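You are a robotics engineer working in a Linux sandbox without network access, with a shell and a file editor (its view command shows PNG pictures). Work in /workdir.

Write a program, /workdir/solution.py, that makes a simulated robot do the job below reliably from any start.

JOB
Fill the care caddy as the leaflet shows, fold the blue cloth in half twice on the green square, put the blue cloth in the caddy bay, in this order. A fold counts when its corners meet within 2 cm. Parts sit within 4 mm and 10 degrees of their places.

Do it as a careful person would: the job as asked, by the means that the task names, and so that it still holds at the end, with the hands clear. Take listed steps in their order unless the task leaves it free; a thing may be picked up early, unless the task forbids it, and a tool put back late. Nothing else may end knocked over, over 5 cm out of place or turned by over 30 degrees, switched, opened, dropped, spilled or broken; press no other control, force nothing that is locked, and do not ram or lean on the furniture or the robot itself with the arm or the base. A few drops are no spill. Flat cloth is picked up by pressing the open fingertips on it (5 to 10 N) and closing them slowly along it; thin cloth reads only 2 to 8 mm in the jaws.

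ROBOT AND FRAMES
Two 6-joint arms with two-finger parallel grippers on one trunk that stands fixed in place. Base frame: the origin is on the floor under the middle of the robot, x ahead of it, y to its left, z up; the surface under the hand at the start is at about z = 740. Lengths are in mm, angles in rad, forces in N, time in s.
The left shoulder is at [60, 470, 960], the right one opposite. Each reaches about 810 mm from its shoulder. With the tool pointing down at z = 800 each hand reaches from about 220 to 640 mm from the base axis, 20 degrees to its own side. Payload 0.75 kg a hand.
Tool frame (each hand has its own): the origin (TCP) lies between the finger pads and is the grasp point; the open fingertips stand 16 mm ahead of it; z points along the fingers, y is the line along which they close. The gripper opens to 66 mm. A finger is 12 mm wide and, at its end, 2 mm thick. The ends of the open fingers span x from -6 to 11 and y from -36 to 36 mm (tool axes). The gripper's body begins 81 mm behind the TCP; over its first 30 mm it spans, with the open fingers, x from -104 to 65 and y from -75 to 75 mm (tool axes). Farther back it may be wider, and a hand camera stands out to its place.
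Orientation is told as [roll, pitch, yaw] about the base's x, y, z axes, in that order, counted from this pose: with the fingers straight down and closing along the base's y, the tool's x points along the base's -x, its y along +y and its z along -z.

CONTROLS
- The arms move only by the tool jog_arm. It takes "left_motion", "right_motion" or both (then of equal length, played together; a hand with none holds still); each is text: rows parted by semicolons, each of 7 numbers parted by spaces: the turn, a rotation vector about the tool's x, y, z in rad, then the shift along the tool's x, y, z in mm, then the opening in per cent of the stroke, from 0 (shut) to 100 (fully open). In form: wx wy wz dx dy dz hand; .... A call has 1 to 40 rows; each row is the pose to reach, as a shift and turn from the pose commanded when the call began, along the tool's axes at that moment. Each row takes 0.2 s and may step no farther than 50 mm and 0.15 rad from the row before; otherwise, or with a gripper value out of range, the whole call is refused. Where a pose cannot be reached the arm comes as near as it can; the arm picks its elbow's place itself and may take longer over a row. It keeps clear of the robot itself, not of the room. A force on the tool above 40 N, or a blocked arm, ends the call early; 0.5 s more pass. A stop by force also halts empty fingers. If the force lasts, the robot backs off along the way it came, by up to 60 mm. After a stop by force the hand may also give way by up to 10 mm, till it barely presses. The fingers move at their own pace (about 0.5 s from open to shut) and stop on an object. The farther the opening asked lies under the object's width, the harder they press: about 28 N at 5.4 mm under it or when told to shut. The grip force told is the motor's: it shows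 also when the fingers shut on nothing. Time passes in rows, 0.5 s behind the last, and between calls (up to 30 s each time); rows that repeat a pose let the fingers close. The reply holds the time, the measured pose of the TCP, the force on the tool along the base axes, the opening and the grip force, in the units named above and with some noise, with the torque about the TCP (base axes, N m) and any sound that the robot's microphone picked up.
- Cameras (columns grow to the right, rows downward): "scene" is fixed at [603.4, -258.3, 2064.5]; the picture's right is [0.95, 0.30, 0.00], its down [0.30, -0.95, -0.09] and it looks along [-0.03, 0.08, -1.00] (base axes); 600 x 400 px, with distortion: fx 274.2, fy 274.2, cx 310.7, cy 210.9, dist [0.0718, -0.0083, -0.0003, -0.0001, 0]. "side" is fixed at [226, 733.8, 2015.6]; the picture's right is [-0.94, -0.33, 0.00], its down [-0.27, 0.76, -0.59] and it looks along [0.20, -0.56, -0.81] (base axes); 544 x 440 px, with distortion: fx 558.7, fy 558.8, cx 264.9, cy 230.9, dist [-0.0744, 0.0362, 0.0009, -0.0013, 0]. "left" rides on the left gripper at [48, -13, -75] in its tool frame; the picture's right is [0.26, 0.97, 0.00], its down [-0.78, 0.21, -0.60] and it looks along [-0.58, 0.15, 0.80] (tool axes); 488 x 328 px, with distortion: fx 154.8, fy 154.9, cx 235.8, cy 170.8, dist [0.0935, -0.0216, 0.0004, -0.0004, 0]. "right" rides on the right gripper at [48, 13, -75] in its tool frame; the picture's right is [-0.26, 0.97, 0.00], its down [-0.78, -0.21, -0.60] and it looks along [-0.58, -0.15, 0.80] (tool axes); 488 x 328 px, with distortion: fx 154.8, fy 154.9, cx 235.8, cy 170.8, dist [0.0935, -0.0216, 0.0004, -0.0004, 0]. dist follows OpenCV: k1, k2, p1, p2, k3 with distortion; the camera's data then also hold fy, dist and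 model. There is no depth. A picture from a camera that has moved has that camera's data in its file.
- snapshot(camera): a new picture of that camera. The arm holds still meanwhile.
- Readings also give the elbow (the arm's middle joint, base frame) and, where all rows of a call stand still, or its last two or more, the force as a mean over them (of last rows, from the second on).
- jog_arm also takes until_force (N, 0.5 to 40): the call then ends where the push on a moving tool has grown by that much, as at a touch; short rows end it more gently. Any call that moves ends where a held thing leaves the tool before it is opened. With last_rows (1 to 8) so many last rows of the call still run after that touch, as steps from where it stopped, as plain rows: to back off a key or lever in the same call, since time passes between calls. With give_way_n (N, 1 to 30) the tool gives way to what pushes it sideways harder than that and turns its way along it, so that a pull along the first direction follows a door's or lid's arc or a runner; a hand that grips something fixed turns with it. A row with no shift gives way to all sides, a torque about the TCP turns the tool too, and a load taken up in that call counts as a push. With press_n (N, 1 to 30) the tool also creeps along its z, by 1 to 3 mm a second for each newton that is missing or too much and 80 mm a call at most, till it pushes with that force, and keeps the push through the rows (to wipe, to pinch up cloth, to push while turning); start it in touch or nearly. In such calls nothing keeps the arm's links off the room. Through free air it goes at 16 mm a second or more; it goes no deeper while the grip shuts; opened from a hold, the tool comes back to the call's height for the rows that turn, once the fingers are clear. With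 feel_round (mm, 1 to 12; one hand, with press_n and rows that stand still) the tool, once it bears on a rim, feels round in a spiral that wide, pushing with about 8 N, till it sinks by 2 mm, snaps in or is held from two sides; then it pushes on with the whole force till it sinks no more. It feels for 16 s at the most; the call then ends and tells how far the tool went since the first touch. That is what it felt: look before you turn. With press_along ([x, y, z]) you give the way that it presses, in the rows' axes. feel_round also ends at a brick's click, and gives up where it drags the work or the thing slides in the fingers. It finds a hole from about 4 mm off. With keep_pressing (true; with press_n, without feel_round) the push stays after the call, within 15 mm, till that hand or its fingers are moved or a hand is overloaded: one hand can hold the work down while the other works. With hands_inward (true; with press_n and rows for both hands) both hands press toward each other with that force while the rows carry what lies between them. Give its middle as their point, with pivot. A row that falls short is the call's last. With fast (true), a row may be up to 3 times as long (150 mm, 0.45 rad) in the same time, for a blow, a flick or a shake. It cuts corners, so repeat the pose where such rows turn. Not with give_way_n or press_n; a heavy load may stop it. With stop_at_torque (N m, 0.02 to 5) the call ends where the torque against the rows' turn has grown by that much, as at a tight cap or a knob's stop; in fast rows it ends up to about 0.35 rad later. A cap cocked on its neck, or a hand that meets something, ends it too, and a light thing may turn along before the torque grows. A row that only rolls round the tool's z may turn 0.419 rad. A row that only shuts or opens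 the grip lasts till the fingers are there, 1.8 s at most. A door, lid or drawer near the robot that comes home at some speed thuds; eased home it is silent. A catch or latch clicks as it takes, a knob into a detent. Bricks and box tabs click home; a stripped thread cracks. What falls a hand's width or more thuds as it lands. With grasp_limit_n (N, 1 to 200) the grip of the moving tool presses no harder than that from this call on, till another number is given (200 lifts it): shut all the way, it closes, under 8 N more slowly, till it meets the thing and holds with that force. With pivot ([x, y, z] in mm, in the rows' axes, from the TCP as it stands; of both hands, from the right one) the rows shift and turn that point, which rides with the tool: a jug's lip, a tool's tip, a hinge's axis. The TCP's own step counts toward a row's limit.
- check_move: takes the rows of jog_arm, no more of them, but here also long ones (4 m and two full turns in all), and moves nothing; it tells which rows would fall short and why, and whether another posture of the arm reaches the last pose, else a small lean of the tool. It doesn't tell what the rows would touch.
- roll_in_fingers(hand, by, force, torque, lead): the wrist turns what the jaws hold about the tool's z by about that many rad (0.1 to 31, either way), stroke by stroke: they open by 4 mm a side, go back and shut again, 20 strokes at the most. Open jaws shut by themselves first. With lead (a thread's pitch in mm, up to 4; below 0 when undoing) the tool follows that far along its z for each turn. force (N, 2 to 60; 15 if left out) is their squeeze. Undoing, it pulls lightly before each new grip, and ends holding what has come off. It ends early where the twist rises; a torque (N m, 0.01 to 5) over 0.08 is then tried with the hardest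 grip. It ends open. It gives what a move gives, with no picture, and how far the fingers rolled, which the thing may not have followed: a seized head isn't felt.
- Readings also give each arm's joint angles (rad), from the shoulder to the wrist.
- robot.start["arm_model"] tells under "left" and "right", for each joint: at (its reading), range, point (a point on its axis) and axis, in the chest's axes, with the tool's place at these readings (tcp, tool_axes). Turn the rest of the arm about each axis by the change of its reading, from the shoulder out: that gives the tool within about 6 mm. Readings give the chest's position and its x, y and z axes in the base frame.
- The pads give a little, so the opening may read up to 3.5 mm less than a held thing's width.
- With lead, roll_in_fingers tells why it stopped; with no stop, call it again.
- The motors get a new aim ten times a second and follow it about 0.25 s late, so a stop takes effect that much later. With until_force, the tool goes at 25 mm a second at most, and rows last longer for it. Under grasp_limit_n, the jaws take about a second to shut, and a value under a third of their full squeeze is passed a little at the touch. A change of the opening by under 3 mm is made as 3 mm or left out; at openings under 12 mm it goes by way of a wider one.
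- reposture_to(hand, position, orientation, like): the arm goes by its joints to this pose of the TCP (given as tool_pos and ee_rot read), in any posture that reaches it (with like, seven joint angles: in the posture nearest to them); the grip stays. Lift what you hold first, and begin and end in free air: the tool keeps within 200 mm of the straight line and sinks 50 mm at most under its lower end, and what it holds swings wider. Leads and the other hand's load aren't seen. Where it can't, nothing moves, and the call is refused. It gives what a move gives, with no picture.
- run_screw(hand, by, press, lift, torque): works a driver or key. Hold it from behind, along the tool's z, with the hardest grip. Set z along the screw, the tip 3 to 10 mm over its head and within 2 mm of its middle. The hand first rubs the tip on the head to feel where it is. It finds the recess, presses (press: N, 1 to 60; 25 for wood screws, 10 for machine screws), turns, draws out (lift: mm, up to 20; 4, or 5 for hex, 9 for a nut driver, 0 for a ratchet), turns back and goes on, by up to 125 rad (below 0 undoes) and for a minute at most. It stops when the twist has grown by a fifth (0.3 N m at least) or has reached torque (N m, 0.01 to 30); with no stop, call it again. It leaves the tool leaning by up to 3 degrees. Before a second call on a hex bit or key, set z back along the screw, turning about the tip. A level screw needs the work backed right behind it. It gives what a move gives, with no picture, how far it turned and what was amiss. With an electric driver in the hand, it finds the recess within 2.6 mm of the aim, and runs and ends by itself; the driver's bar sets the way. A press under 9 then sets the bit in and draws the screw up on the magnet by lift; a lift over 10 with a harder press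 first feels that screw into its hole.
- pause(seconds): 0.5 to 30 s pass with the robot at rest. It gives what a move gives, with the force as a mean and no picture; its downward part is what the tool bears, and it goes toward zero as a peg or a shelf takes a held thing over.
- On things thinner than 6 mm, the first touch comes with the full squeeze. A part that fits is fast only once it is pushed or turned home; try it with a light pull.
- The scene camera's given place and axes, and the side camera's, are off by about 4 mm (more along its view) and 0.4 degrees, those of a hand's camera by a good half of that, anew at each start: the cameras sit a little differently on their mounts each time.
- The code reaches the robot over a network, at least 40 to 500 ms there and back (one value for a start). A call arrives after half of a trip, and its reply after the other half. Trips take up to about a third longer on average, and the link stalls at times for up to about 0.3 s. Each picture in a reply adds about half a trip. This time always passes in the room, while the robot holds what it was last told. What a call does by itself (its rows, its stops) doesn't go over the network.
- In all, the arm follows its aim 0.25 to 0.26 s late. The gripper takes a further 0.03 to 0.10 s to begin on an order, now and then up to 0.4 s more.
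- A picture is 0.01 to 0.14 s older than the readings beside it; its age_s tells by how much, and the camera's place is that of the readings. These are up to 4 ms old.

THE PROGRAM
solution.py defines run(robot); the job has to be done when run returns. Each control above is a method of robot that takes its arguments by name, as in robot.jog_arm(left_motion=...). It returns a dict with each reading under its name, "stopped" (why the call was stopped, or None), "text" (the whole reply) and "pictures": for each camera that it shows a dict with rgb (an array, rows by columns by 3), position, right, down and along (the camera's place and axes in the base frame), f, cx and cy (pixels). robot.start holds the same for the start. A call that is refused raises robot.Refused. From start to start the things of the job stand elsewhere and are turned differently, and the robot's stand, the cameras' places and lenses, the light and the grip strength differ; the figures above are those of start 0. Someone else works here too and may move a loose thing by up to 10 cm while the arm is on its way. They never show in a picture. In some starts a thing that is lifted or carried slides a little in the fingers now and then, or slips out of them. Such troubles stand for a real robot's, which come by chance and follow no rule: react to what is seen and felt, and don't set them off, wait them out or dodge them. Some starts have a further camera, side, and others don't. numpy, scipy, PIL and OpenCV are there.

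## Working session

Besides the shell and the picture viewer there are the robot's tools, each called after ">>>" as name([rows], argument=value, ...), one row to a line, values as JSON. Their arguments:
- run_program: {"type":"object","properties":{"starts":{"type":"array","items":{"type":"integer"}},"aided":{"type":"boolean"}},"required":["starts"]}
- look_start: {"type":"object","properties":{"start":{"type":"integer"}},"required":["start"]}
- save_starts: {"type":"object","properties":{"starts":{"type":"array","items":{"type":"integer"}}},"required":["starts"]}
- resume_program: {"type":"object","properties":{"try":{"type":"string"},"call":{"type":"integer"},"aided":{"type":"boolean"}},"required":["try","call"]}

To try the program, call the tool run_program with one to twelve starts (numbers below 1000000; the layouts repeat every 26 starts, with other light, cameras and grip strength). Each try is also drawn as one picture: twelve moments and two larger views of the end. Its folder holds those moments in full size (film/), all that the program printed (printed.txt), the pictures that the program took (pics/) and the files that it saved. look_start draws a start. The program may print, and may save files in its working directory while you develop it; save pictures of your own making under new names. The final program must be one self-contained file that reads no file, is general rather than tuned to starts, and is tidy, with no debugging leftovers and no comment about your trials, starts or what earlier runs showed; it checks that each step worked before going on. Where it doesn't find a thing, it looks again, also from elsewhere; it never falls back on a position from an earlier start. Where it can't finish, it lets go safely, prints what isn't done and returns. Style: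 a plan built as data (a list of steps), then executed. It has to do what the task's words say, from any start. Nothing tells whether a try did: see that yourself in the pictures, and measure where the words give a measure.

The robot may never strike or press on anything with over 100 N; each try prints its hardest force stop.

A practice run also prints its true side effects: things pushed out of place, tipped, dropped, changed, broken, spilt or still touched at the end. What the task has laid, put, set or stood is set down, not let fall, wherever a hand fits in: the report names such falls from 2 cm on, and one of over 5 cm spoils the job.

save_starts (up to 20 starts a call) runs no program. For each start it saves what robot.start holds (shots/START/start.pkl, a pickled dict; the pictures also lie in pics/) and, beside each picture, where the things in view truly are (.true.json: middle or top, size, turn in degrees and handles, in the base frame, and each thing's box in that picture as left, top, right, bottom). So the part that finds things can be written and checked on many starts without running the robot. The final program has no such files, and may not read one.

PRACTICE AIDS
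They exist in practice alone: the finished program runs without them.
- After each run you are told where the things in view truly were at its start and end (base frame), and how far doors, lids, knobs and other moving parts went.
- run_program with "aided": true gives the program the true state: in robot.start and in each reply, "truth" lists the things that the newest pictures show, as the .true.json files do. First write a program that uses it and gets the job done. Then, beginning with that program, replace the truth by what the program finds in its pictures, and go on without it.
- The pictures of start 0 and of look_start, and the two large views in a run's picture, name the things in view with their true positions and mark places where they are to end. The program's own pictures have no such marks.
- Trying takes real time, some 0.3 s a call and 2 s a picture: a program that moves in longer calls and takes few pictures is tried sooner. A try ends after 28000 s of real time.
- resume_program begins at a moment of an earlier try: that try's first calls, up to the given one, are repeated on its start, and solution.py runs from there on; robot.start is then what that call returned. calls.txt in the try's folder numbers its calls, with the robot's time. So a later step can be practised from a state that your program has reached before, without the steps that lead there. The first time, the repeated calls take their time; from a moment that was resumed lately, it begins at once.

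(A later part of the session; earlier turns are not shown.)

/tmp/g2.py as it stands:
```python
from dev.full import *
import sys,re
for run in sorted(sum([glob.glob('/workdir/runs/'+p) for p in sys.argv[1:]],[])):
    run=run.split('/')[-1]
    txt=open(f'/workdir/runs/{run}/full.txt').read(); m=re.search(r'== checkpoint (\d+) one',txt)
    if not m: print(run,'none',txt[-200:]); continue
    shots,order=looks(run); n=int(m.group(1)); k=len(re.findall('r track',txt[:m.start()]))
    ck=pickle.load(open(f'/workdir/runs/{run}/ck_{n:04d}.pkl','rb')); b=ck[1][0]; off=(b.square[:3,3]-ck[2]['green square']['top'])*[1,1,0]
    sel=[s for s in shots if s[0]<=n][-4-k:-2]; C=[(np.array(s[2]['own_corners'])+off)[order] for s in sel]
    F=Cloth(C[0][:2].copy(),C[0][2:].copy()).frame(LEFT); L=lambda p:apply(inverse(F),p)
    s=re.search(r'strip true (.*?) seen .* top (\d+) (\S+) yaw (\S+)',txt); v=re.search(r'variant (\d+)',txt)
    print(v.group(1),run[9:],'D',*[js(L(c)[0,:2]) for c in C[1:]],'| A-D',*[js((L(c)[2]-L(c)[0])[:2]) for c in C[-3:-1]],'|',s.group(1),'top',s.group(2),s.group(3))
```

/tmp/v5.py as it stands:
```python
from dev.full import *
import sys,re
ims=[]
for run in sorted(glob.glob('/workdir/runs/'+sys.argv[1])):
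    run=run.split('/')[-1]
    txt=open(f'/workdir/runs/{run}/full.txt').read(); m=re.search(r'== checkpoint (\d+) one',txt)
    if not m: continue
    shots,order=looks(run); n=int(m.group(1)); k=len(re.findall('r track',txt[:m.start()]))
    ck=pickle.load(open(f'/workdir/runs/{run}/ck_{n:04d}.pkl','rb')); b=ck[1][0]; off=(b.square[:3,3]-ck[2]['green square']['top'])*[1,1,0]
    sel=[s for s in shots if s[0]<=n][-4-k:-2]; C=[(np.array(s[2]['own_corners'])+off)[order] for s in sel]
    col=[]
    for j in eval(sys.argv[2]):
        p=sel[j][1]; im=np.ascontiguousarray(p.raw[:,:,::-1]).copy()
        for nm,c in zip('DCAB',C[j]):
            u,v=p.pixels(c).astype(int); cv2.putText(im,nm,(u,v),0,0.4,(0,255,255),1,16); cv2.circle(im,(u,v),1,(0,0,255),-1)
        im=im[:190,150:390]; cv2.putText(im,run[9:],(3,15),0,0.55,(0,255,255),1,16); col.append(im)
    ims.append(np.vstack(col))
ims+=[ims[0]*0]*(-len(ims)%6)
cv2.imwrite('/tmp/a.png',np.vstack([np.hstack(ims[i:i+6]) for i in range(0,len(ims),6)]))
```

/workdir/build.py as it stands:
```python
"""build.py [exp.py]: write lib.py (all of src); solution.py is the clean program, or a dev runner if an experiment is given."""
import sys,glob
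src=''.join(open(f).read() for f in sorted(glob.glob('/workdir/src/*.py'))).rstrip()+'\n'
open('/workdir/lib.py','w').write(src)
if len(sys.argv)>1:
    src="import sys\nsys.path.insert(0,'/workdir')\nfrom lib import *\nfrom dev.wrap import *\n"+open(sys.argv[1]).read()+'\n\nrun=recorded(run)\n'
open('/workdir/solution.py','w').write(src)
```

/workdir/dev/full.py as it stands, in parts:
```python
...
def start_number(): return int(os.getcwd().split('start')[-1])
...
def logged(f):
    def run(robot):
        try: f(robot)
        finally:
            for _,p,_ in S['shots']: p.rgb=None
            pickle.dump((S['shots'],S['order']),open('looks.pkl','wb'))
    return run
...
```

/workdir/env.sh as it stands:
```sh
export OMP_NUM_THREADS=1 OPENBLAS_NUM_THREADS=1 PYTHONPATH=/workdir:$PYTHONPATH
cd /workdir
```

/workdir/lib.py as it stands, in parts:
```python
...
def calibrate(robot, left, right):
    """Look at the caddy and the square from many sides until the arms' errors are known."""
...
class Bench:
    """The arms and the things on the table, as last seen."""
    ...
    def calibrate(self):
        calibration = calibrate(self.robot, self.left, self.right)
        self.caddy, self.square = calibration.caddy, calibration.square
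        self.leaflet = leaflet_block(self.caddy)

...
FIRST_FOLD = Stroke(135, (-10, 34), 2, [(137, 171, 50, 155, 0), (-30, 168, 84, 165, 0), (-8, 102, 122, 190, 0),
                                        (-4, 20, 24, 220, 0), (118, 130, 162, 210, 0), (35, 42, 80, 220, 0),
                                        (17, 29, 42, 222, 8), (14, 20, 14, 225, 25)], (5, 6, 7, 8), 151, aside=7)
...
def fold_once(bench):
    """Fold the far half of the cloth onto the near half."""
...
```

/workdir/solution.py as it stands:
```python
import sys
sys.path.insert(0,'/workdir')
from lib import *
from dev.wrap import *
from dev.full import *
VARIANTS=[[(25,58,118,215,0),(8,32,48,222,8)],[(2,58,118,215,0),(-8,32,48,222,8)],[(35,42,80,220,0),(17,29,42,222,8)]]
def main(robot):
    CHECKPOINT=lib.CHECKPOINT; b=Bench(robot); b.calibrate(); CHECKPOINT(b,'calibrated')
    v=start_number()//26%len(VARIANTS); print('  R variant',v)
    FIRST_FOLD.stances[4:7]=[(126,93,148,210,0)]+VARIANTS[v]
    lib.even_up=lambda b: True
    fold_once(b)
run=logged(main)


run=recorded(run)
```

>>> run_program(starts=[707,709,710,726,733,735,736,752,759,761,762,778], aided=true)

```text
start 707: the program ran to its end; ended at 201 s after 84 calls; force stops 0; side effects: none; picture: runs/113_start707/film.png
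truly, at the start (base frame, mm): grease tub middle [310.0, 216.0, 764.0], turned 100.0 degrees; oil bottle middle [394.0, -87.0, 785.0], turned 147.0 degrees; red nozzle brush middle [308.0, -87.0, 793.0], turned -75.0 degrees; yellow nozzle brush middle [391.0, -194.0, 793.0], turned -64.0 degrees; purple nozzle brush middle [361.0, 33.0, 793.0], turned -57.0 degrees; grease tub lid middle [294.0, 75.0, 746.0], turned 90.0 degrees; oil bottle cap middle [338.0, -228.0, 749.0], turned 133.0 degrees; blue cloth middle [576.0, -182.0, 741.0], its own corners [[425.0, -46.0, 751.0], [438.0, -324.0, 741.0], [720.0, -314.0, 741.0], [704.0, -33.0, 743.0]], 100% lying open; green square top [577.0, -565.0, 740.0], turned 90.0 degrees; caddy bay top [512.0, 50.0, 744.0], turned 90.0 degrees; care caddy middle [512.0, 105.0, 750.0], turned -90.0 degrees
truly, at the end (base frame, mm): grease tub middle [310.0, 216.0, 764.0], turned 100.0 degrees; oil bottle middle [394.0, -87.0, 785.0], turned 147.0 degrees; red nozzle brush middle [308.0, -87.0, 793.0], turned -75.0 degrees; yellow nozzle brush middle [391.0, -194.0, 793.0], turned -64.0 degrees; purple nozzle brush middle [361.0, 33.0, 793.0], turned -57.0 degrees; grease tub lid middle [294.0, 75.0, 746.0], turned 90.0 degrees; oil bottle cap middle [338.0, -228.0, 749.0], turned 133.0 degrees; blue cloth middle [410.0, -457.0, 743.0], its own corners [[339.0, -314.0, 741.0], [344.0, -596.0, 741.0], [344.0, -590.0, 743.0], [345.0, -320.0, 743.0]], 52% lying open; green square top [577.0, -565.0, 740.0], turned 90.0 degrees; caddy bay top [512.0, 50.0, 744.0], turned 90.0 degrees; seal tin middle [472.0, 667.0, 750.0], turned -78.0 degrees; fuse carton middle [562.0, 663.0, 750.0], turned -96.0 degrees; white spares box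 right front ear middle [480.0, 770.0, 741.0], turned to -0.0 degrees (shut 90.0, open 0.0); folded orange t-shirt middle [498.0, -1029.0, 749.0], turned -91.0 degrees; filter cartridge middle [652.0, 668.0, 750.0], turned -90.0 degrees; care caddy middle [512.0, 105.0, 750.0], turned -90.0 degrees
truly, parts that move: white spares box right front ear turns from 90 (shut) to 0 (open) degrees: -0 at the start, -0 to -0 on the way, -0 at the end

start 709: the program ran to its end; ended at 220 s after 92 calls; force stops 0; side effects: none; picture: runs/113_start709/film.png
truly, at the start (base frame, mm): grease tub middle [356.0, 228.0, 764.0], turned 39.0 degrees; oil bottle middle [407.0, 61.0, 785.0], turned 23.0 degrees; red nozzle brush middle [393.0, -102.0, 793.0], turned -92.0 degrees; yellow nozzle brush middle [428.0, -225.0, 793.0], turned -94.0 degrees; purple nozzle brush middle [388.0, -36.0, 793.0], turned -79.0 degrees; grease tub lid middle [385.0, 130.0, 746.0], turned -162.0 degrees; oil bottle cap middle [409.0, -152.0, 749.0], turned 113.0 degrees; blue cloth middle [618.0, -195.0, 741.0], its own corners [[468.0, -53.0, 741.0], [476.0, -334.0, 741.0], [759.0, -331.0, 741.0], [752.0, -50.0, 743.0]], 100% lying open; green square top [627.0, -565.0, 740.0], turned 90.0 degrees; caddy bay top [562.0, 50.0, 744.0], turned 90.0 degrees; care caddy middle [562.0, 105.0, 750.0], turned -90.0 degrees
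truly, at the end (base frame, mm): grease tub middle [356.0, 228.0, 764.0], turned 39.0 degrees; oil bottle middle [407.0, 61.0, 785.0], turned 23.0 degrees; red nozzle brush middle [393.0, -102.0, 793.0], turned -92.0 degrees; yellow nozzle brush middle [428.0, -225.0, 793.0], turned -94.0 degrees; purple nozzle brush middle [388.0, -36.0, 793.0], turned -79.0 degrees; grease tub lid middle [385.0, 130.0, 746.0], turned -162.0 degrees; oil bottle cap middle [409.0, -152.0, 749.0], turned 113.0 degrees; blue cloth middle [399.0, -493.0, 746.0], its own corners [[355.0, -343.0, 741.0], [344.0, -623.0, 741.0], [313.0, -613.0, 741.0], [371.0, -349.0, 743.0]], 49% lying open; green square top [627.0, -565.0, 740.0], turned 90.0 degrees; caddy bay top [562.0, 50.0, 744.0], turned 90.0 degrees; seal tin middle [522.0, 668.0, 750.0], turned -78.0 degrees; fuse carton middle [612.0, 663.0, 750.0], turned -96.0 degrees; folded orange t-shirt middle [548.0, -1029.0, 749.0], turned -91.0 degrees; folded orange t-shirt middle [531.0, -1034.0, 769.0], turned -89.0 degrees; white spares box right front ear middle [529.0, 771.0, 741.0], turned to -0.0 degrees (shut 90.0, open 0.0)
truly, parts that move: white spares box right front ear turns from 90 (shut) to 0 (open) degrees: -0 at the start, -0 to -0 on the way, -0 at the end

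start 710: the program ran to its end; ended at 235 s after 94 calls; force stops 0; side effects: none; picture: runs/113_start710/film.png
truly, at the start (base frame, mm): grease tub middle [379.0, 282.0, 764.0], turned 115.0 degrees; oil bottle middle [372.0, -158.0, 785.0], turned 141.0 degrees; red nozzle brush middle [346.0, 0.0, 793.0], turned -84.0 degrees; yellow nozzle brush middle [412.0, -78.0, 793.0], turned -108.0 degrees; purple nozzle brush middle [459.0, -55.0, 793.0], turned -61.0 degrees; grease tub lid middle [375.0, 120.0, 746.0], turned 73.0 degrees; oil bottle cap middle [383.0, 200.0, 749.0], turned 123.0 degrees; blue cloth middle [621.0, -150.0, 741.0], its own corners [[481.0, 1.0, 741.0], [470.0, -280.0, 741.0], [753.0, -296.0, 741.0], [764.0, -15.0, 743.0]], 100% lying open; green square top [627.0, -515.0, 740.0], turned 90.0 degrees; caddy bay top [562.0, 100.0, 744.0], turned 90.0 degrees; care caddy middle [562.0, 155.0, 750.0], turned -90.0 degrees
truly, at the end (base frame, mm): grease tub middle [379.0, 282.0, 764.0], turned 115.0 degrees; oil bottle middle [372.0, -158.0, 785.0], turned 141.0 degrees; red nozzle brush middle [346.0, 0.0, 793.0], turned -84.0 degrees; yellow nozzle brush middle [412.0, -78.0, 793.0], turned -108.0 degrees; purple nozzle brush middle [459.0, -55.0, 793.0], turned -61.0 degrees; grease tub lid middle [375.0, 120.0, 746.0], turned 73.0 degrees; oil bottle cap middle [383.0, 200.0, 749.0], turned 123.0 degrees; blue cloth middle [415.0, -490.0, 743.0], its own corners [[343.0, -346.0, 741.0], [349.0, -628.0, 741.0], [349.0, -625.0, 743.0], [349.0, -355.0, 743.0]], 52% lying open; green square top [627.0, -515.0, 740.0], turned 90.0 degrees; caddy bay top [562.0, 100.0, 744.0], turned 90.0 degrees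; folded orange t-shirt middle [548.0, -979.0, 749.0], turned -91.0 degrees; folded orange t-shirt middle [531.0, -984.0, 769.0], turned -89.0 degrees; seal tin middle [522.0, 717.0, 750.0], turned -78.0 degrees; care caddy middle [562.0, 155.0, 750.0], turned -90.0 degrees; fuse carton middle [612.0, 713.0, 750.0], turned -96.0 degrees

start 726: the program ran to its end; ended at 215 s after 79 calls; force stops 0; side effects: none; picture: runs/113_start726/film.png
truly, at the start (base frame, mm): grease tub middle [373.0, 199.0, 764.0], turned 75.0 degrees; oil bottle middle [365.0, 24.0, 785.0], turned -178.0 degrees; red nozzle brush middle [331.0, -69.0, 793.0], turned -57.0 degrees; yellow nozzle brush middle [345.0, -159.0, 793.0], turned -97.0 degrees; purple nozzle brush middle [284.0, -88.0, 793.0], turned -58.0 degrees; grease tub lid middle [318.0, 100.0, 746.0], turned 104.0 degrees; oil bottle cap middle [329.0, -208.0, 749.0], turned 140.0 degrees; blue cloth middle [506.0, -219.0, 741.0], its own corners [[357.0, -76.0, 741.0], [363.0, -357.0, 741.0], [646.0, -356.0, 741.0], [641.0, -76.0, 743.0]], 100% lying open; green square top [577.0, -565.0, 740.0], turned 90.0 degrees; caddy bay top [512.0, 50.0, 744.0], turned 90.0 degrees; care caddy middle [512.0, 105.0, 750.0], turned -90.0 degrees; caddy leaflet middle [747.0, 32.0, 873.0], turned -91.0 degrees
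truly, at the end (base frame, mm): grease tub middle [373.0, 199.0, 764.0], turned 75.0 degrees; oil bottle middle [365.0, 24.0, 785.0], turned -178.0 degrees; red nozzle brush middle [331.0, -69.0, 793.0], turned -57.0 degrees; yellow nozzle brush middle [345.0, -159.0, 793.0], turned -97.0 degrees; purple nozzle brush middle [284.0, -88.0, 793.0], turned -58.0 degrees; grease tub lid middle [318.0, 100.0, 746.0], turned 104.0 degrees; oil bottle cap middle [329.0, -205.0, 749.0], turned 98.0 degrees; blue cloth middle [393.0, -459.0, 745.0], its own corners [[334.0, -313.0, 741.0], [329.0, -592.0, 741.0], [321.0, -592.0, 741.0], [347.0, -324.0, 743.0]], 52% lying open; green square top [577.0, -565.0, 740.0], turned 90.0 degrees; caddy bay top [512.0, 50.0, 744.0], turned 90.0 degrees; seal tin middle [472.0, 668.0, 750.0], turned -78.0 degrees; fuse carton middle [562.0, 663.0, 750.0], turned -96.0 degrees; white spares box right front ear middle [479.0, 771.0, 741.0], turned to -0.0 degrees (shut 90.0, open 0.0); filter cartridge middle [652.0, 668.0, 750.0], turned -90.0 degrees; folded orange t-shirt middle [498.0, -1029.0, 749.0], turned -91.0 degrees; folded orange t-shirt middle [481.0, -1034.0, 769.0], turned -89.0 degrees
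truly, parts that move: white spares box right front ear turns from 90 (shut) to 0 (open) degrees: -0 at the start, -0 to -0 on the way, -0 at the end

start 733: the program ran to its end; ended at 226 s after 96 calls; force stops 0; side effects: none; picture: runs/113_start733/film.png
truly, at the start (base frame, mm): grease tub middle [310.0, 216.0, 764.0], turned 100.0 degrees; oil bottle middle [394.0, -87.0, 785.0], turned 147.0 degrees; red nozzle brush middle [308.0, -87.0, 793.0], turned -75.0 degrees; yellow nozzle brush middle [391.0, -194.0, 793.0], turned -64.0 degrees; purple nozzle brush middle [361.0, 33.0, 793.0], turned -57.0 degrees; grease tub lid middle [294.0, 75.0, 746.0], turned 90.0 degrees; oil bottle cap middle [338.0, -228.0, 749.0], turned 133.0 degrees; blue cloth middle [576.0, -182.0, 741.0], its own corners [[425.0, -46.0, 751.0], [438.0, -324.0, 741.0], [720.0, -314.0, 741.0], [704.0, -33.0, 743.0]], 100% lying open; green square top [577.0, -565.0, 740.0], turned 90.0 degrees; caddy bay top [512.0, 50.0, 744.0], turned 90.0 degrees; care caddy middle [512.0, 105.0, 750.0], turned -90.0 degrees
truly, at the end (base frame, mm): grease tub middle [310.0, 216.0, 764.0], turned 100.0 degrees; oil bottle middle [394.0, -87.0, 785.0], turned 147.0 degrees; red nozzle brush middle [308.0, -87.0, 793.0], turned -75.0 degrees; yellow nozzle brush middle [391.0, -194.0, 793.0], turned -64.0 degrees; purple nozzle brush middle [361.0, 33.0, 793.0], turned -57.0 degrees; grease tub lid middle [294.0, 75.0, 746.0], turned 90.0 degrees; oil bottle cap middle [338.0, -228.0, 749.0], turned 133.0 degrees; blue cloth middle [390.0, -469.0, 747.0], its own corners [[349.0, -315.0, 741.0], [337.0, -596.0, 741.0], [315.0, -600.0, 741.0], [357.0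, -328.0, 743.0]], 49% lying open; green square top [577.0, -565.0, 740.0], turned 90.0 degrees; caddy bay top [512.0, 50.0, 744.0], turned 90.0 degrees; seal tin middle [472.0, 667.0, 750.0], turned -78.0 degrees; fuse carton middle [562.0, 663.0, 750.0], turned -96.0 degrees; white spares box right front ear middle [480.0, 770.0, 741.0], turned to -0.0 degrees (shut 90.0, open 0.0); folded orange t-shirt middle [498.0, -1029.0, 749.0], turned -91.0 degrees; folded orange t-shirt middle [481.0, -1034.0, 769.0], turned -89.0 degrees; filter cartridge middle [652.0, 668.0, 750.0], turned -90.0 degrees
truly, parts that move: white spares box right front ear turns from 90 (shut) to 0 (open) degrees: -0 at the start, -0 to -0 on the way, -0 at the end

start 735: the program ran to its end; ended at 221 s after 94 calls; force stops 0; side effects: none; picture: runs/113_start735/film.png
truly, at the start (base frame, mm): grease tub middle [356.0, 228.0, 764.0], turned 39.0 degrees; oil bottle middle [407.0, 60.0, 785.0], turned 23.0 degrees; red nozzle brush middle [392.0, -102.0, 793.0], turned -92.0 degrees; yellow nozzle brush middle [427.0, -226.0, 793.0], turned -94.0 degrees; purple nozzle brush middle [388.0, -36.0, 793.0], turned -79.0 degrees; grease tub lid middle [385.0, 130.0, 746.0], turned -162.0 degrees; oil bottle cap middle [409.0, -152.0, 749.0], turned 113.0 degrees; blue cloth middle [618.0, -195.0, 741.0], its own corners [[468.0, -53.0, 741.0], [476.0, -334.0, 741.0], [759.0, -332.0, 741.0], [752.0, -51.0, 743.0]], 100% lying open; green square top [627.0, -565.0, 740.0], turned 90.0 degrees; caddy bay top [562.0, 50.0, 744.0], turned 90.0 degrees; care caddy middle [562.0, 105.0, 750.0], turned -90.0 degrees
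truly, at the end (base frame, mm): grease tub middle [356.0, 228.0, 764.0], turned 39.0 degrees; oil bottle middle [407.0, 60.0, 785.0], turned 23.0 degrees; red nozzle brush middle [392.0, -102.0, 793.0], turned -92.0 degrees; yellow nozzle brush middle [427.0, -226.0, 793.0], turned -94.0 degrees; purple nozzle brush middle [388.0, -36.0, 793.0], turned -79.0 degrees; grease tub lid middle [385.0, 130.0, 746.0], turned -162.0 degrees; oil bottle cap middle [409.0, -152.0, 749.0], turned 113.0 degrees; blue cloth middle [400.0, -469.0, 742.0], its own corners [[316.0, -333.0, 741.0], [344.0, -613.0, 741.0], [343.0, -609.0, 743.0], [332.0, -332.0, 742.0]], 53% lying open; green square top [627.0, -565.0, 740.0], turned 90.0 degrees; caddy bay top [562.0, 50.0, 744.0], turned 90.0 degrees; seal tin middle [522.0, 667.0, 750.0], turned -78.0 degrees; fuse carton middle [612.0, 663.0, 750.0], turned -96.0 degrees; folded orange t-shirt middle [548.0, -1029.0, 749.0], turned -91.0 degrees; folded orange t-shirt middle [531.0, -1034.0, 769.0], turned -89.0 degrees; white spares box right front ear middle [530.0, 770.0, 741.0], turned to -0.0 degrees (shut 90.0, open 0.0)
truly, parts that move: white spares box right front ear turns from 90 (shut) to 0 (open) degrees: -0 at the start, -0 to -0 on the way, -0 at the end

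start 736: the program ran to its end; ended at 218 s after 82 calls; force stops 0; side effects: none; picture: runs/113_start736/film.png
truly, at the start (base frame, mm): grease tub middle [379.0, 282.0, 764.0], turned 115.0 degrees; oil bottle middle [372.0, -158.0, 785.0], turned 141.0 degrees; red nozzle brush middle [346.0, 0.0, 793.0], turned -84.0 degrees; yellow nozzle brush middle [412.0, -78.0, 793.0], turned -108.0 degrees; purple nozzle brush middle [459.0, -55.0, 793.0], turned -61.0 degrees; grease tub lid middle [375.0, 120.0, 746.0], turned 73.0 degrees; oil bottle cap middle [383.0, 200.0, 749.0], turned 123.0 degrees; blue cloth middle [621.0, -150.0, 741.0], its own corners [[481.0, 1.0, 741.0], [470.0, -280.0, 741.0], [753.0, -296.0, 741.0], [764.0, -15.0, 743.0]], 100% lying open; green square top [627.0, -515.0, 740.0], turned 90.0 degrees; caddy bay top [562.0, 100.0, 744.0], turned 90.0 degrees; care caddy middle [562.0, 155.0, 750.0], turned -90.0 degrees
truly, at the end (base frame, mm): grease tub middle [379.0, 282.0, 764.0], turned 115.0 degrees; oil bottle middle [372.0, -158.0, 785.0], turned 141.0 degrees; red nozzle brush middle [346.0, 0.0, 793.0], turned -84.0 degrees; yellow nozzle brush middle [412.0, -78.0, 793.0], turned -108.0 degrees; purple nozzle brush middle [459.0, -55.0, 793.0], turned -61.0 degrees; grease tub lid middle [375.0, 120.0, 746.0], turned 73.0 degrees; oil bottle cap middle [383.0, 200.0, 749.0], turned 123.0 degrees; blue cloth middle [419.0, -482.0, 743.0], its own corners [[348.0, -336.0, 741.0], [350.0, -618.0, 741.0], [355.0, -622.0, 742.0], [355.0, -345.0, 743.0]], 54% lying open; green square top [627.0, -515.0, 740.0], turned 90.0 degrees; caddy bay top [562.0, 100.0, 744.0], turned 90.0 degrees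; folded orange t-shirt middle [548.0, -979.0, 749.0], turned -91.0 degrees; folded orange t-shirt middle [531.0, -984.0, 769.0], turned -89.0 degrees; seal tin middle [522.0, 717.0, 750.0], turned -78.0 degrees; care caddy middle [562.0, 155.0, 750.0], turned -90.0 degrees; fuse carton middle [612.0, 713.0, 750.0], turned -96.0 degrees

start 752: the program ran to its end; ended at 207 s after 80 calls; force stops 0; side effects: none; picture: runs/113_start752/film.png
truly, at the start (base frame, mm): grease tub middle [373.0, 199.0, 764.0], turned 75.0 degrees; oil bottle middle [365.0, 24.0, 785.0], turned -178.0 degrees; red nozzle brush middle [331.0, -69.0, 793.0], turned -57.0 degrees; yellow nozzle brush middle [345.0, -159.0, 793.0], turned -97.0 degrees; purple nozzle brush middle [284.0, -88.0, 793.0], turned -58.0 degrees; grease tub lid middle [318.0, 100.0, 746.0], turned 104.0 degrees; oil bottle cap middle [329.0, -208.0, 749.0], turned 140.0 degrees; blue cloth middle [506.0, -219.0, 741.0], its own corners [[357.0, -76.0, 741.0], [363.0, -357.0, 741.0], [646.0, -356.0, 741.0], [641.0, -76.0, 743.0]], 100% lying open; green square top [577.0, -565.0, 740.0], turned 90.0 degrees; caddy bay top [512.0, 50.0, 744.0], turned 90.0 degrees; care caddy middle [512.0, 105.0, 750.0], turned -90.0 degrees
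truly, at the end (base frame, mm): grease tub middle [373.0, 199.0, 764.0], turned 75.0 degrees; oil bottle middle [365.0, 24.0, 785.0], turned -178.0 degrees; red nozzle brush middle [331.0, -69.0, 793.0], turned -57.0 degrees; yellow nozzle brush middle [345.0, -159.0, 793.0], turned -97.0 degrees; purple nozzle brush middle [284.0, -88.0, 793.0], turned -58.0 degrees; grease tub lid middle [318.0, 100.0, 746.0], turned 104.0 degrees; oil bottle cap middle [329.0, -205.0, 749.0], turned 98.0 degrees; blue cloth middle [391.0, -449.0, 745.0], its own corners [[320.0, -309.0, 741.0], [331.0, -590.0, 741.0], [328.0, -584.0, 742.0], [331.0, -308.0, 742.0]], 50% lying open; green square top [577.0, -565.0, 740.0], turned 90.0 degrees; caddy bay top [512.0, 50.0, 744.0], turned 90.0 degrees; seal tin middle [472.0, 668.0, 750.0], turned -78.0 degrees; fuse carton middle [562.0, 663.0, 750.0], turned -96.0 degrees; white spares box right front ear middle [479.0, 771.0, 741.0], turned to -0.0 degrees (shut 90.0, open 0.0); filter cartridge middle [652.0, 668.0, 750.0], turned -90.0 degrees; folded orange t-shirt middle [498.0, -1029.0, 749.0], turned -91.0 degrees; folded orange t-shirt middle [481.0, -1034.0, 769.0], turned -89.0 degrees
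truly, parts that move: white spares box right front ear turns from 90 (shut) to 0 (open) degrees: -0 at the start, -0 to -0 on the way, -0 at the end

start 759: the program ran to its end; ended at 202 s after 84 calls; force stops 0; side effects: none; picture: runs/113_start759/film.png
truly, at the start (base frame, mm): grease tub middle [309.0, 216.0, 764.0], turned 100.0 degrees; oil bottle middle [394.0, -87.0, 785.0], turned 147.0 degrees; red nozzle brush middle [308.0, -86.0, 793.0], turned -75.0 degrees; yellow nozzle brush middle [391.0, -194.0, 793.0], turned -64.0 degrees; purple nozzle brush middle [361.0, 33.0, 793.0], turned -57.0 degrees; grease tub lid middle [294.0, 75.0, 746.0], turned 90.0 degrees; oil bottle cap middle [338.0, -228.0, 749.0], turned 133.0 degrees; blue cloth middle [576.0, -181.0, 741.0], its own corners [[425.0, -46.0, 751.0], [438.0, -324.0, 741.0], [721.0, -313.0, 741.0], [704.0, -33.0, 743.0]], 100% lying open; green square top [577.0, -565.0, 740.0], turned 90.0 degrees; caddy bay top [512.0, 50.0, 744.0], turned 90.0 degrees; care caddy middle [512.0, 105.0, 750.0], turned -90.0 degrees
truly, at the end (base frame, mm): grease tub middle [309.0, 216.0, 764.0], turned 100.0 degrees; oil bottle middle [394.0, -87.0, 785.0], turned 147.0 degrees; red nozzle brush middle [308.0, -86.0, 793.0], turned -75.0 degrees; yellow nozzle brush middle [391.0, -194.0, 793.0], turned -64.0 degrees; purple nozzle brush middle [361.0, 33.0, 793.0], turned -57.0 degrees; grease tub lid middle [294.0, 75.0, 746.0], turned 90.0 degrees; oil bottle cap middle [338.0, -228.0, 749.0], turned 133.0 degrees; blue cloth middle [402.0, -463.0, 745.0], its own corners [[358.0, -308.0, 741.0], [338.0, -588.0, 741.0], [325.0, -597.0, 742.0], [365.0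, -320.0, 743.0]], 47% lying open; green square top [577.0, -565.0, 740.0], turned 90.0 degrees; caddy bay top [512.0, 50.0, 744.0], turned 90.0 degrees; fuse carton middle [562.0, 663.0, 750.0], turned -96.0 degrees; filter cartridge middle [652.0, 668.0, 750.0], turned -90.0 degrees; care caddy middle [512.0, 105.0, 750.0], turned -90.0 degrees; folded orange t-shirt middle [498.0, -1029.0, 749.0], turned -91.0 degrees; folded orange t-shirt middle [481.0, -1034.0, 769.0], turned -89.0 degrees
truly, parts that move: white spares box right front ear turns from 90 (shut) to 0 (open) degrees: -0 at the start, -0 to -0 on the way, -0 at the end

start 761: the program ran to its end; ended at 200 s after 81 calls; force stops 0; side effects: none; picture: runs/113_start761/film.png
truly, at the start (base frame, mm): grease tub middle [356.0, 228.0, 764.0], turned 39.0 degrees; oil bottle middle [407.0, 60.0, 785.0], turned 23.0 degrees; red nozzle brush middle [392.0, -102.0, 793.0], turned -92.0 degrees; yellow nozzle brush middle [427.0, -226.0, 793.0], turned -94.0 degrees; purple nozzle brush middle [388.0, -36.0, 793.0], turned -79.0 degrees; grease tub lid middle [385.0, 130.0, 746.0], turned -162.0 degrees; oil bottle cap middle [409.0, -152.0, 749.0], turned 113.0 degrees; blue cloth middle [618.0, -195.0, 741.0], its own corners [[468.0, -53.0, 741.0], [476.0, -334.0, 741.0], [759.0, -332.0, 741.0], [752.0, -51.0, 743.0]], 100% lying open; green square top [627.0, -565.0, 740.0], turned 90.0 degrees; caddy bay top [562.0, 50.0, 744.0], turned 90.0 degrees; care caddy middle [562.0, 105.0, 750.0], turned -90.0 degrees
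truly, at the end (base frame, mm): grease tub middle [356.0, 228.0, 764.0], turned 39.0 degrees; oil bottle middle [407.0, 60.0, 785.0], turned 23.0 degrees; red nozzle brush middle [392.0, -102.0, 793.0], turned -92.0 degrees; yellow nozzle brush middle [427.0, -226.0, 793.0], turned -94.0 degrees; purple nozzle brush middle [388.0, -36.0, 793.0], turned -79.0 degrees; grease tub lid middle [385.0, 130.0, 746.0], turned -162.0 degrees; oil bottle cap middle [409.0, -152.0, 749.0], turned 113.0 degrees; blue cloth middle [413.0, -467.0, 743.0], its own corners [[327.0, -331.0, 741.0], [353.0, -612.0, 741.0], [353.0, -602.0, 743.0], [352.0, -330.0, 742.0]], 53% lying open; green square top [627.0, -565.0, 740.0], turned 90.0 degrees; caddy bay top [562.0, 50.0, 744.0], turned 90.0 degrees; seal tin middle [522.0, 667.0, 750.0], turned -78.0 degrees; fuse carton middle [612.0, 663.0, 750.0], turned -96.0 degrees; white spares box right front ear middle [530.0, 770.0, 741.0], turned to -0.0 degrees (shut 90.0, open 0.0); folded orange t-shirt middle [548.0, -1029.0, 749.0], turned -91.0 degrees; folded orange t-shirt middle [531.0, -1034.0, 769.0], turned -89.0 degrees
truly, parts that move: white spares box right front ear turns from 90 (shut) to 0 (open) degrees: -0 at the start, -0 to -0 on the way, -0 at the end

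start 762: the program ran to its end; ended at 222 s after 91 calls; force stops 0; side effects: none; picture: runs/113_start762/film.png
truly, at the start (base frame, mm): grease tub middle [379.0, 282.0, 764.0], turned 115.0 degrees; oil bottle middle [372.0, -158.0, 785.0], turned 141.0 degrees; red nozzle brush middle [346.0, 0.0, 793.0], turned -84.0 degrees; yellow nozzle brush middle [412.0, -78.0, 793.0], turned -108.0 degrees; purple nozzle brush middle [459.0, -55.0, 793.0], turned -61.0 degrees; grease tub lid middle [375.0, 120.0, 746.0], turned 73.0 degrees; oil bottle cap middle [383.0, 200.0, 749.0], turned 123.0 degrees; blue cloth middle [621.0, -150.0, 741.0], its own corners [[481.0, 1.0, 741.0], [470.0, -280.0, 741.0], [753.0, -296.0, 741.0], [764.0, -15.0, 743.0]], 100% lying open; green square top [627.0, -515.0, 740.0], turned 90.0 degrees; caddy bay top [562.0, 100.0, 744.0], turned 90.0 degrees; care caddy middle [562.0, 155.0, 750.0], turned -90.0 degrees
truly, at the end (base frame, mm): grease tub middle [379.0, 282.0, 764.0], turned 115.0 degrees; oil bottle middle [372.0, -158.0, 785.0], turned 141.0 degrees; red nozzle brush middle [346.0, 0.0, 793.0], turned -84.0 degrees; yellow nozzle brush middle [412.0, -78.0, 793.0], turned -108.0 degrees; purple nozzle brush middle [459.0, -55.0, 793.0], turned -61.0 degrees; grease tub lid middle [375.0, 120.0, 746.0], turned 73.0 degrees; oil bottle cap middle [383.0, 200.0, 749.0], turned 123.0 degrees; blue cloth middle [415.0, -485.0, 744.0], its own corners [[336.0, -345.0, 741.0], [348.0, -626.0, 741.0], [350.0, -611.0, 743.0], [347.0, -369.0, 744.0]], 52% lying open; green square top [627.0, -515.0, 740.0], turned 90.0 degrees; caddy bay top [562.0, 100.0, 744.0], turned 90.0 degrees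; folded orange t-shirt middle [548.0, -979.0, 749.0], turned -91.0 degrees; folded orange t-shirt middle [531.0, -984.0, 769.0], turned -89.0 degrees; seal tin middle [522.0, 717.0, 750.0], turned -78.0 degrees; care caddy middle [562.0, 155.0, 750.0], turned -90.0 degrees; fuse carton middle [612.0, 713.0, 750.0], turned -96.0 degrees

start 778: the program ran to its end; ended at 206 s after 80 calls; force stops 0; side effects: none; picture: runs/113_start778/film.png
truly, at the start (base frame, mm): grease tub middle [373.0, 199.0, 764.0], turned 75.0 degrees; oil bottle middle [365.0, 24.0, 785.0], turned -178.0 degrees; red nozzle brush middle [331.0, -69.0, 793.0], turned -57.0 degrees; yellow nozzle brush middle [345.0, -159.0, 793.0], turned -97.0 degrees; purple nozzle brush middle [284.0, -88.0, 793.0], turned -58.0 degrees; grease tub lid middle [318.0, 100.0, 746.0], turned 104.0 degrees; oil bottle cap middle [329.0, -208.0, 749.0], turned 140.0 degrees; blue cloth middle [506.0, -219.0, 741.0], its own corners [[357.0, -76.0, 741.0], [363.0, -357.0, 741.0], [646.0, -356.0, 741.0], [641.0, -76.0, 743.0]], 100% lying open; green square top [577.0, -565.0, 740.0], turned 90.0 degrees; caddy bay top [512.0, 50.0, 744.0], turned 90.0 degrees; care caddy middle [512.0, 105.0, 750.0], turned -90.0 degrees; caddy leaflet middle [747.0, 32.0, 873.0], turned -91.0 degrees
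truly, at the end (base frame, mm): grease tub middle [373.0, 199.0, 764.0], turned 75.0 degrees; oil bottle middle [365.0, 24.0, 785.0], turned -178.0 degrees; red nozzle brush middle [331.0, -69.0, 793.0], turned -57.0 degrees; yellow nozzle brush middle [345.0, -159.0, 793.0], turned -97.0 degrees; purple nozzle brush middle [284.0, -88.0, 793.0], turned -58.0 degrees; grease tub lid middle [318.0, 100.0, 746.0], turned 104.0 degrees; oil bottle cap middle [329.0, -205.0, 749.0], turned 98.0 degrees; blue cloth middle [386.0, -450.0, 744.0], its own corners [[311.0, -305.0, 741.0], [325.0, -586.0, 741.0], [334.0, -594.0, 743.0], [318.0, -318.0, 743.0]], 53% lying open; green square top [577.0, -565.0, 740.0], turned 90.0 degrees; caddy bay top [512.0, 50.0, 744.0], turned 90.0 degrees; seal tin middle [472.0, 667.0, 750.0], turned -78.0 degrees; fuse carton middle [562.0, 663.0, 750.0], turned -96.0 degrees; white spares box right front ear middle [480.0, 770.0, 741.0], turned to -0.0 degrees (shut 90.0, open 0.0); folded orange t-shirt middle [498.0, -1029.0, 749.0], turned -91.0 degrees; filter cartridge middle [652.0, 668.0, 750.0], turned -90.0 degrees; folded orange t-shirt middle [481.0, -1034.0, 769.0], turned -89.0 degrees
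truly, parts that move: white spares box right front ear turns from 90 (shut) to 0 (open) degrees: -0 at the start, -0 to -0 on the way, -0 at the end
```

```bash
cd /workdir && . ./env.sh && python /tmp/g2.py '113_*' | cut -c1-220; python /tmp/v5.py '113_*' '(1,2)'
```

```text
0 707 D [8,-5] [4,-8] [3,-8] [-4,-8] [-4,-8] | A-D [10,30] [16,15] | A [6,6] B [0,6] top 18 [133,133,136,134,131,97,76]
0 709 D [12,-8] [12,-8] [12,-8] [12,-8] [12,-8] | A-D [11,24] [14,9] | A [16,5] B [-31,9] top 35 [72,85,101,112,123,124,119]
0 710 D [9,-8] [7,-9] [7,-10] [6,-10] [5,-10] | A-D [3,38] [7,24] | A [6,9] B [0,3] top 18 [141,141,142,142,140,140,138]
0 726 D [11,-7] [11,-8] [11,-8] [11,-8] [11,-8] | A-D [7,30] [10,15] | A [13,11] B [-8,0] top 33 [119,123,126,124,126,128,130]
1 733 D [10,-6] [10,-12] [10,-12] [10,-12] [10,-12] | A-D [-8,34] [11,18] | A [9,13] B [-22,-5] top 38 [69,78,91,104,116,113,90]
1 735 D [13,-8] [-11,-14] [-15,-15] [-22,-14] [-25,-16] | A-D [9,31] [28,11] | A [16,1] B [-1,4] top 18 [141,144,143,141,139,137,135]
1 736 D [10,-6] [0,-9] [0,-9] [-1,-9] [-1,-9] | A-D [-3,31] [18,18] | A [7,9] B [5,-4] top 18 [142,141,141,140,138,139,135]
1 752 D [11,-7] [-3,-11] [-5,-12] [-4,-13] [-4,-14] | A-D [8,24] [25,8] | A [11,-1] B [-3,6] top 28 [140,131,127,125,126,130,133]
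2 759 D [11,-6] [11,-6] [11,-6] [10,-11] [10,-11] | A-D [20,26] [12,18] | A [8,11] B [-12,-10] top 32 [82,90,94,106,121,120,100]
2 761 D [6,-7] [6,-7] [-1,-8] [-18,-8] [-28,-7] | A-D [20,33] [28,16] | A [25,1] B [1,10] top 17 [135,137,137,142,142,142,138]
2 762 D [9,-7] [7,-7] [0,-7] [-3,-7] [-3,-7] | A-D [21,29] [20,17] | A [10,24] B [3,15] top 28 [135,138,139,142,145,140,135]
2 778 D [2,-13] [2,-14] [-5,-14] [-11,-19] [-10,-18] | A-D [19,30] [17,21] | A [6,13] B [9,-8] top 30 [133,126,121,126,131,133,128]
```

View /tmp/a.png

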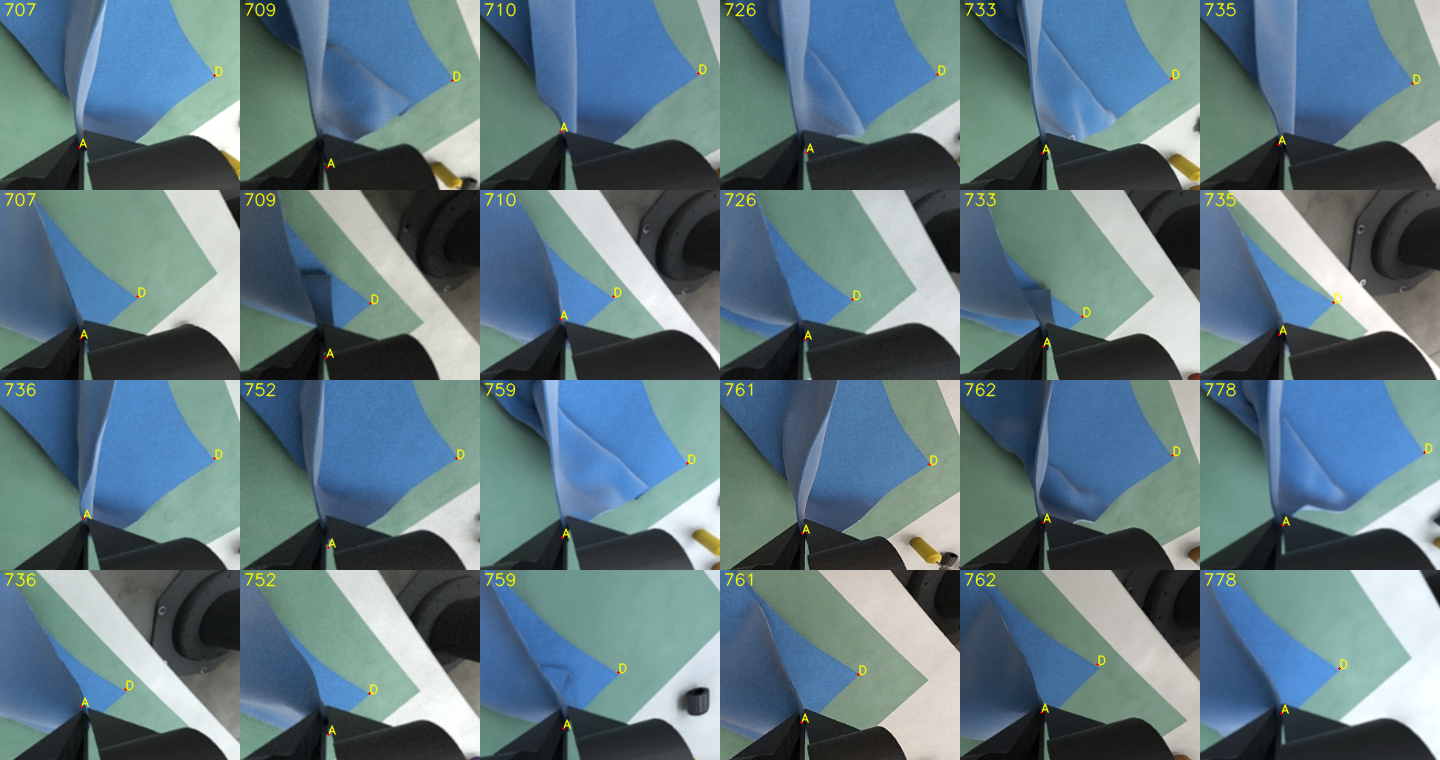

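```bash
cd /workdir && . ./env.sh && cat > exp/c5.py <<'EOF'
from dev.full import *
VARIANTS=[[(137,145,50,155,0),(-14,136,60,165,0),(-4,80,90,190,0)],[(137,138,45,155,0),(0,118,50,165,0),(-6,70,60,190,0)],[(150,142,45,155,0),(35,138,45,165,0),(-8,85,50,190,0)]]
def main(robot):
    CHECKPOINT=lib.CHECKPOINT; b=Bench(robot); b.calibrate(); CHECKPOINT(b,'calibrated')
    v=start_number()//26%len(VARIANTS); print('  R variant',v)
    FIRST_FOLD.stances[:7]=VARIANTS[v]+[(-4,20,24,220,0),(112,88,152,210,0),(25,58,118,215,0),(8,32,48,222,8)]
    lib.even_up=lambda b: True
    fold_once(b)
run=logged(main)
EOF
python build.py exp/c5.py; python -c "print([26*k+l for k in (30,31,32) for l in (5,7,8,24)])"
```

```text
[785, 787, 788, 804, 811, 813, 814, 830, 837, 839, 840, 856]
```

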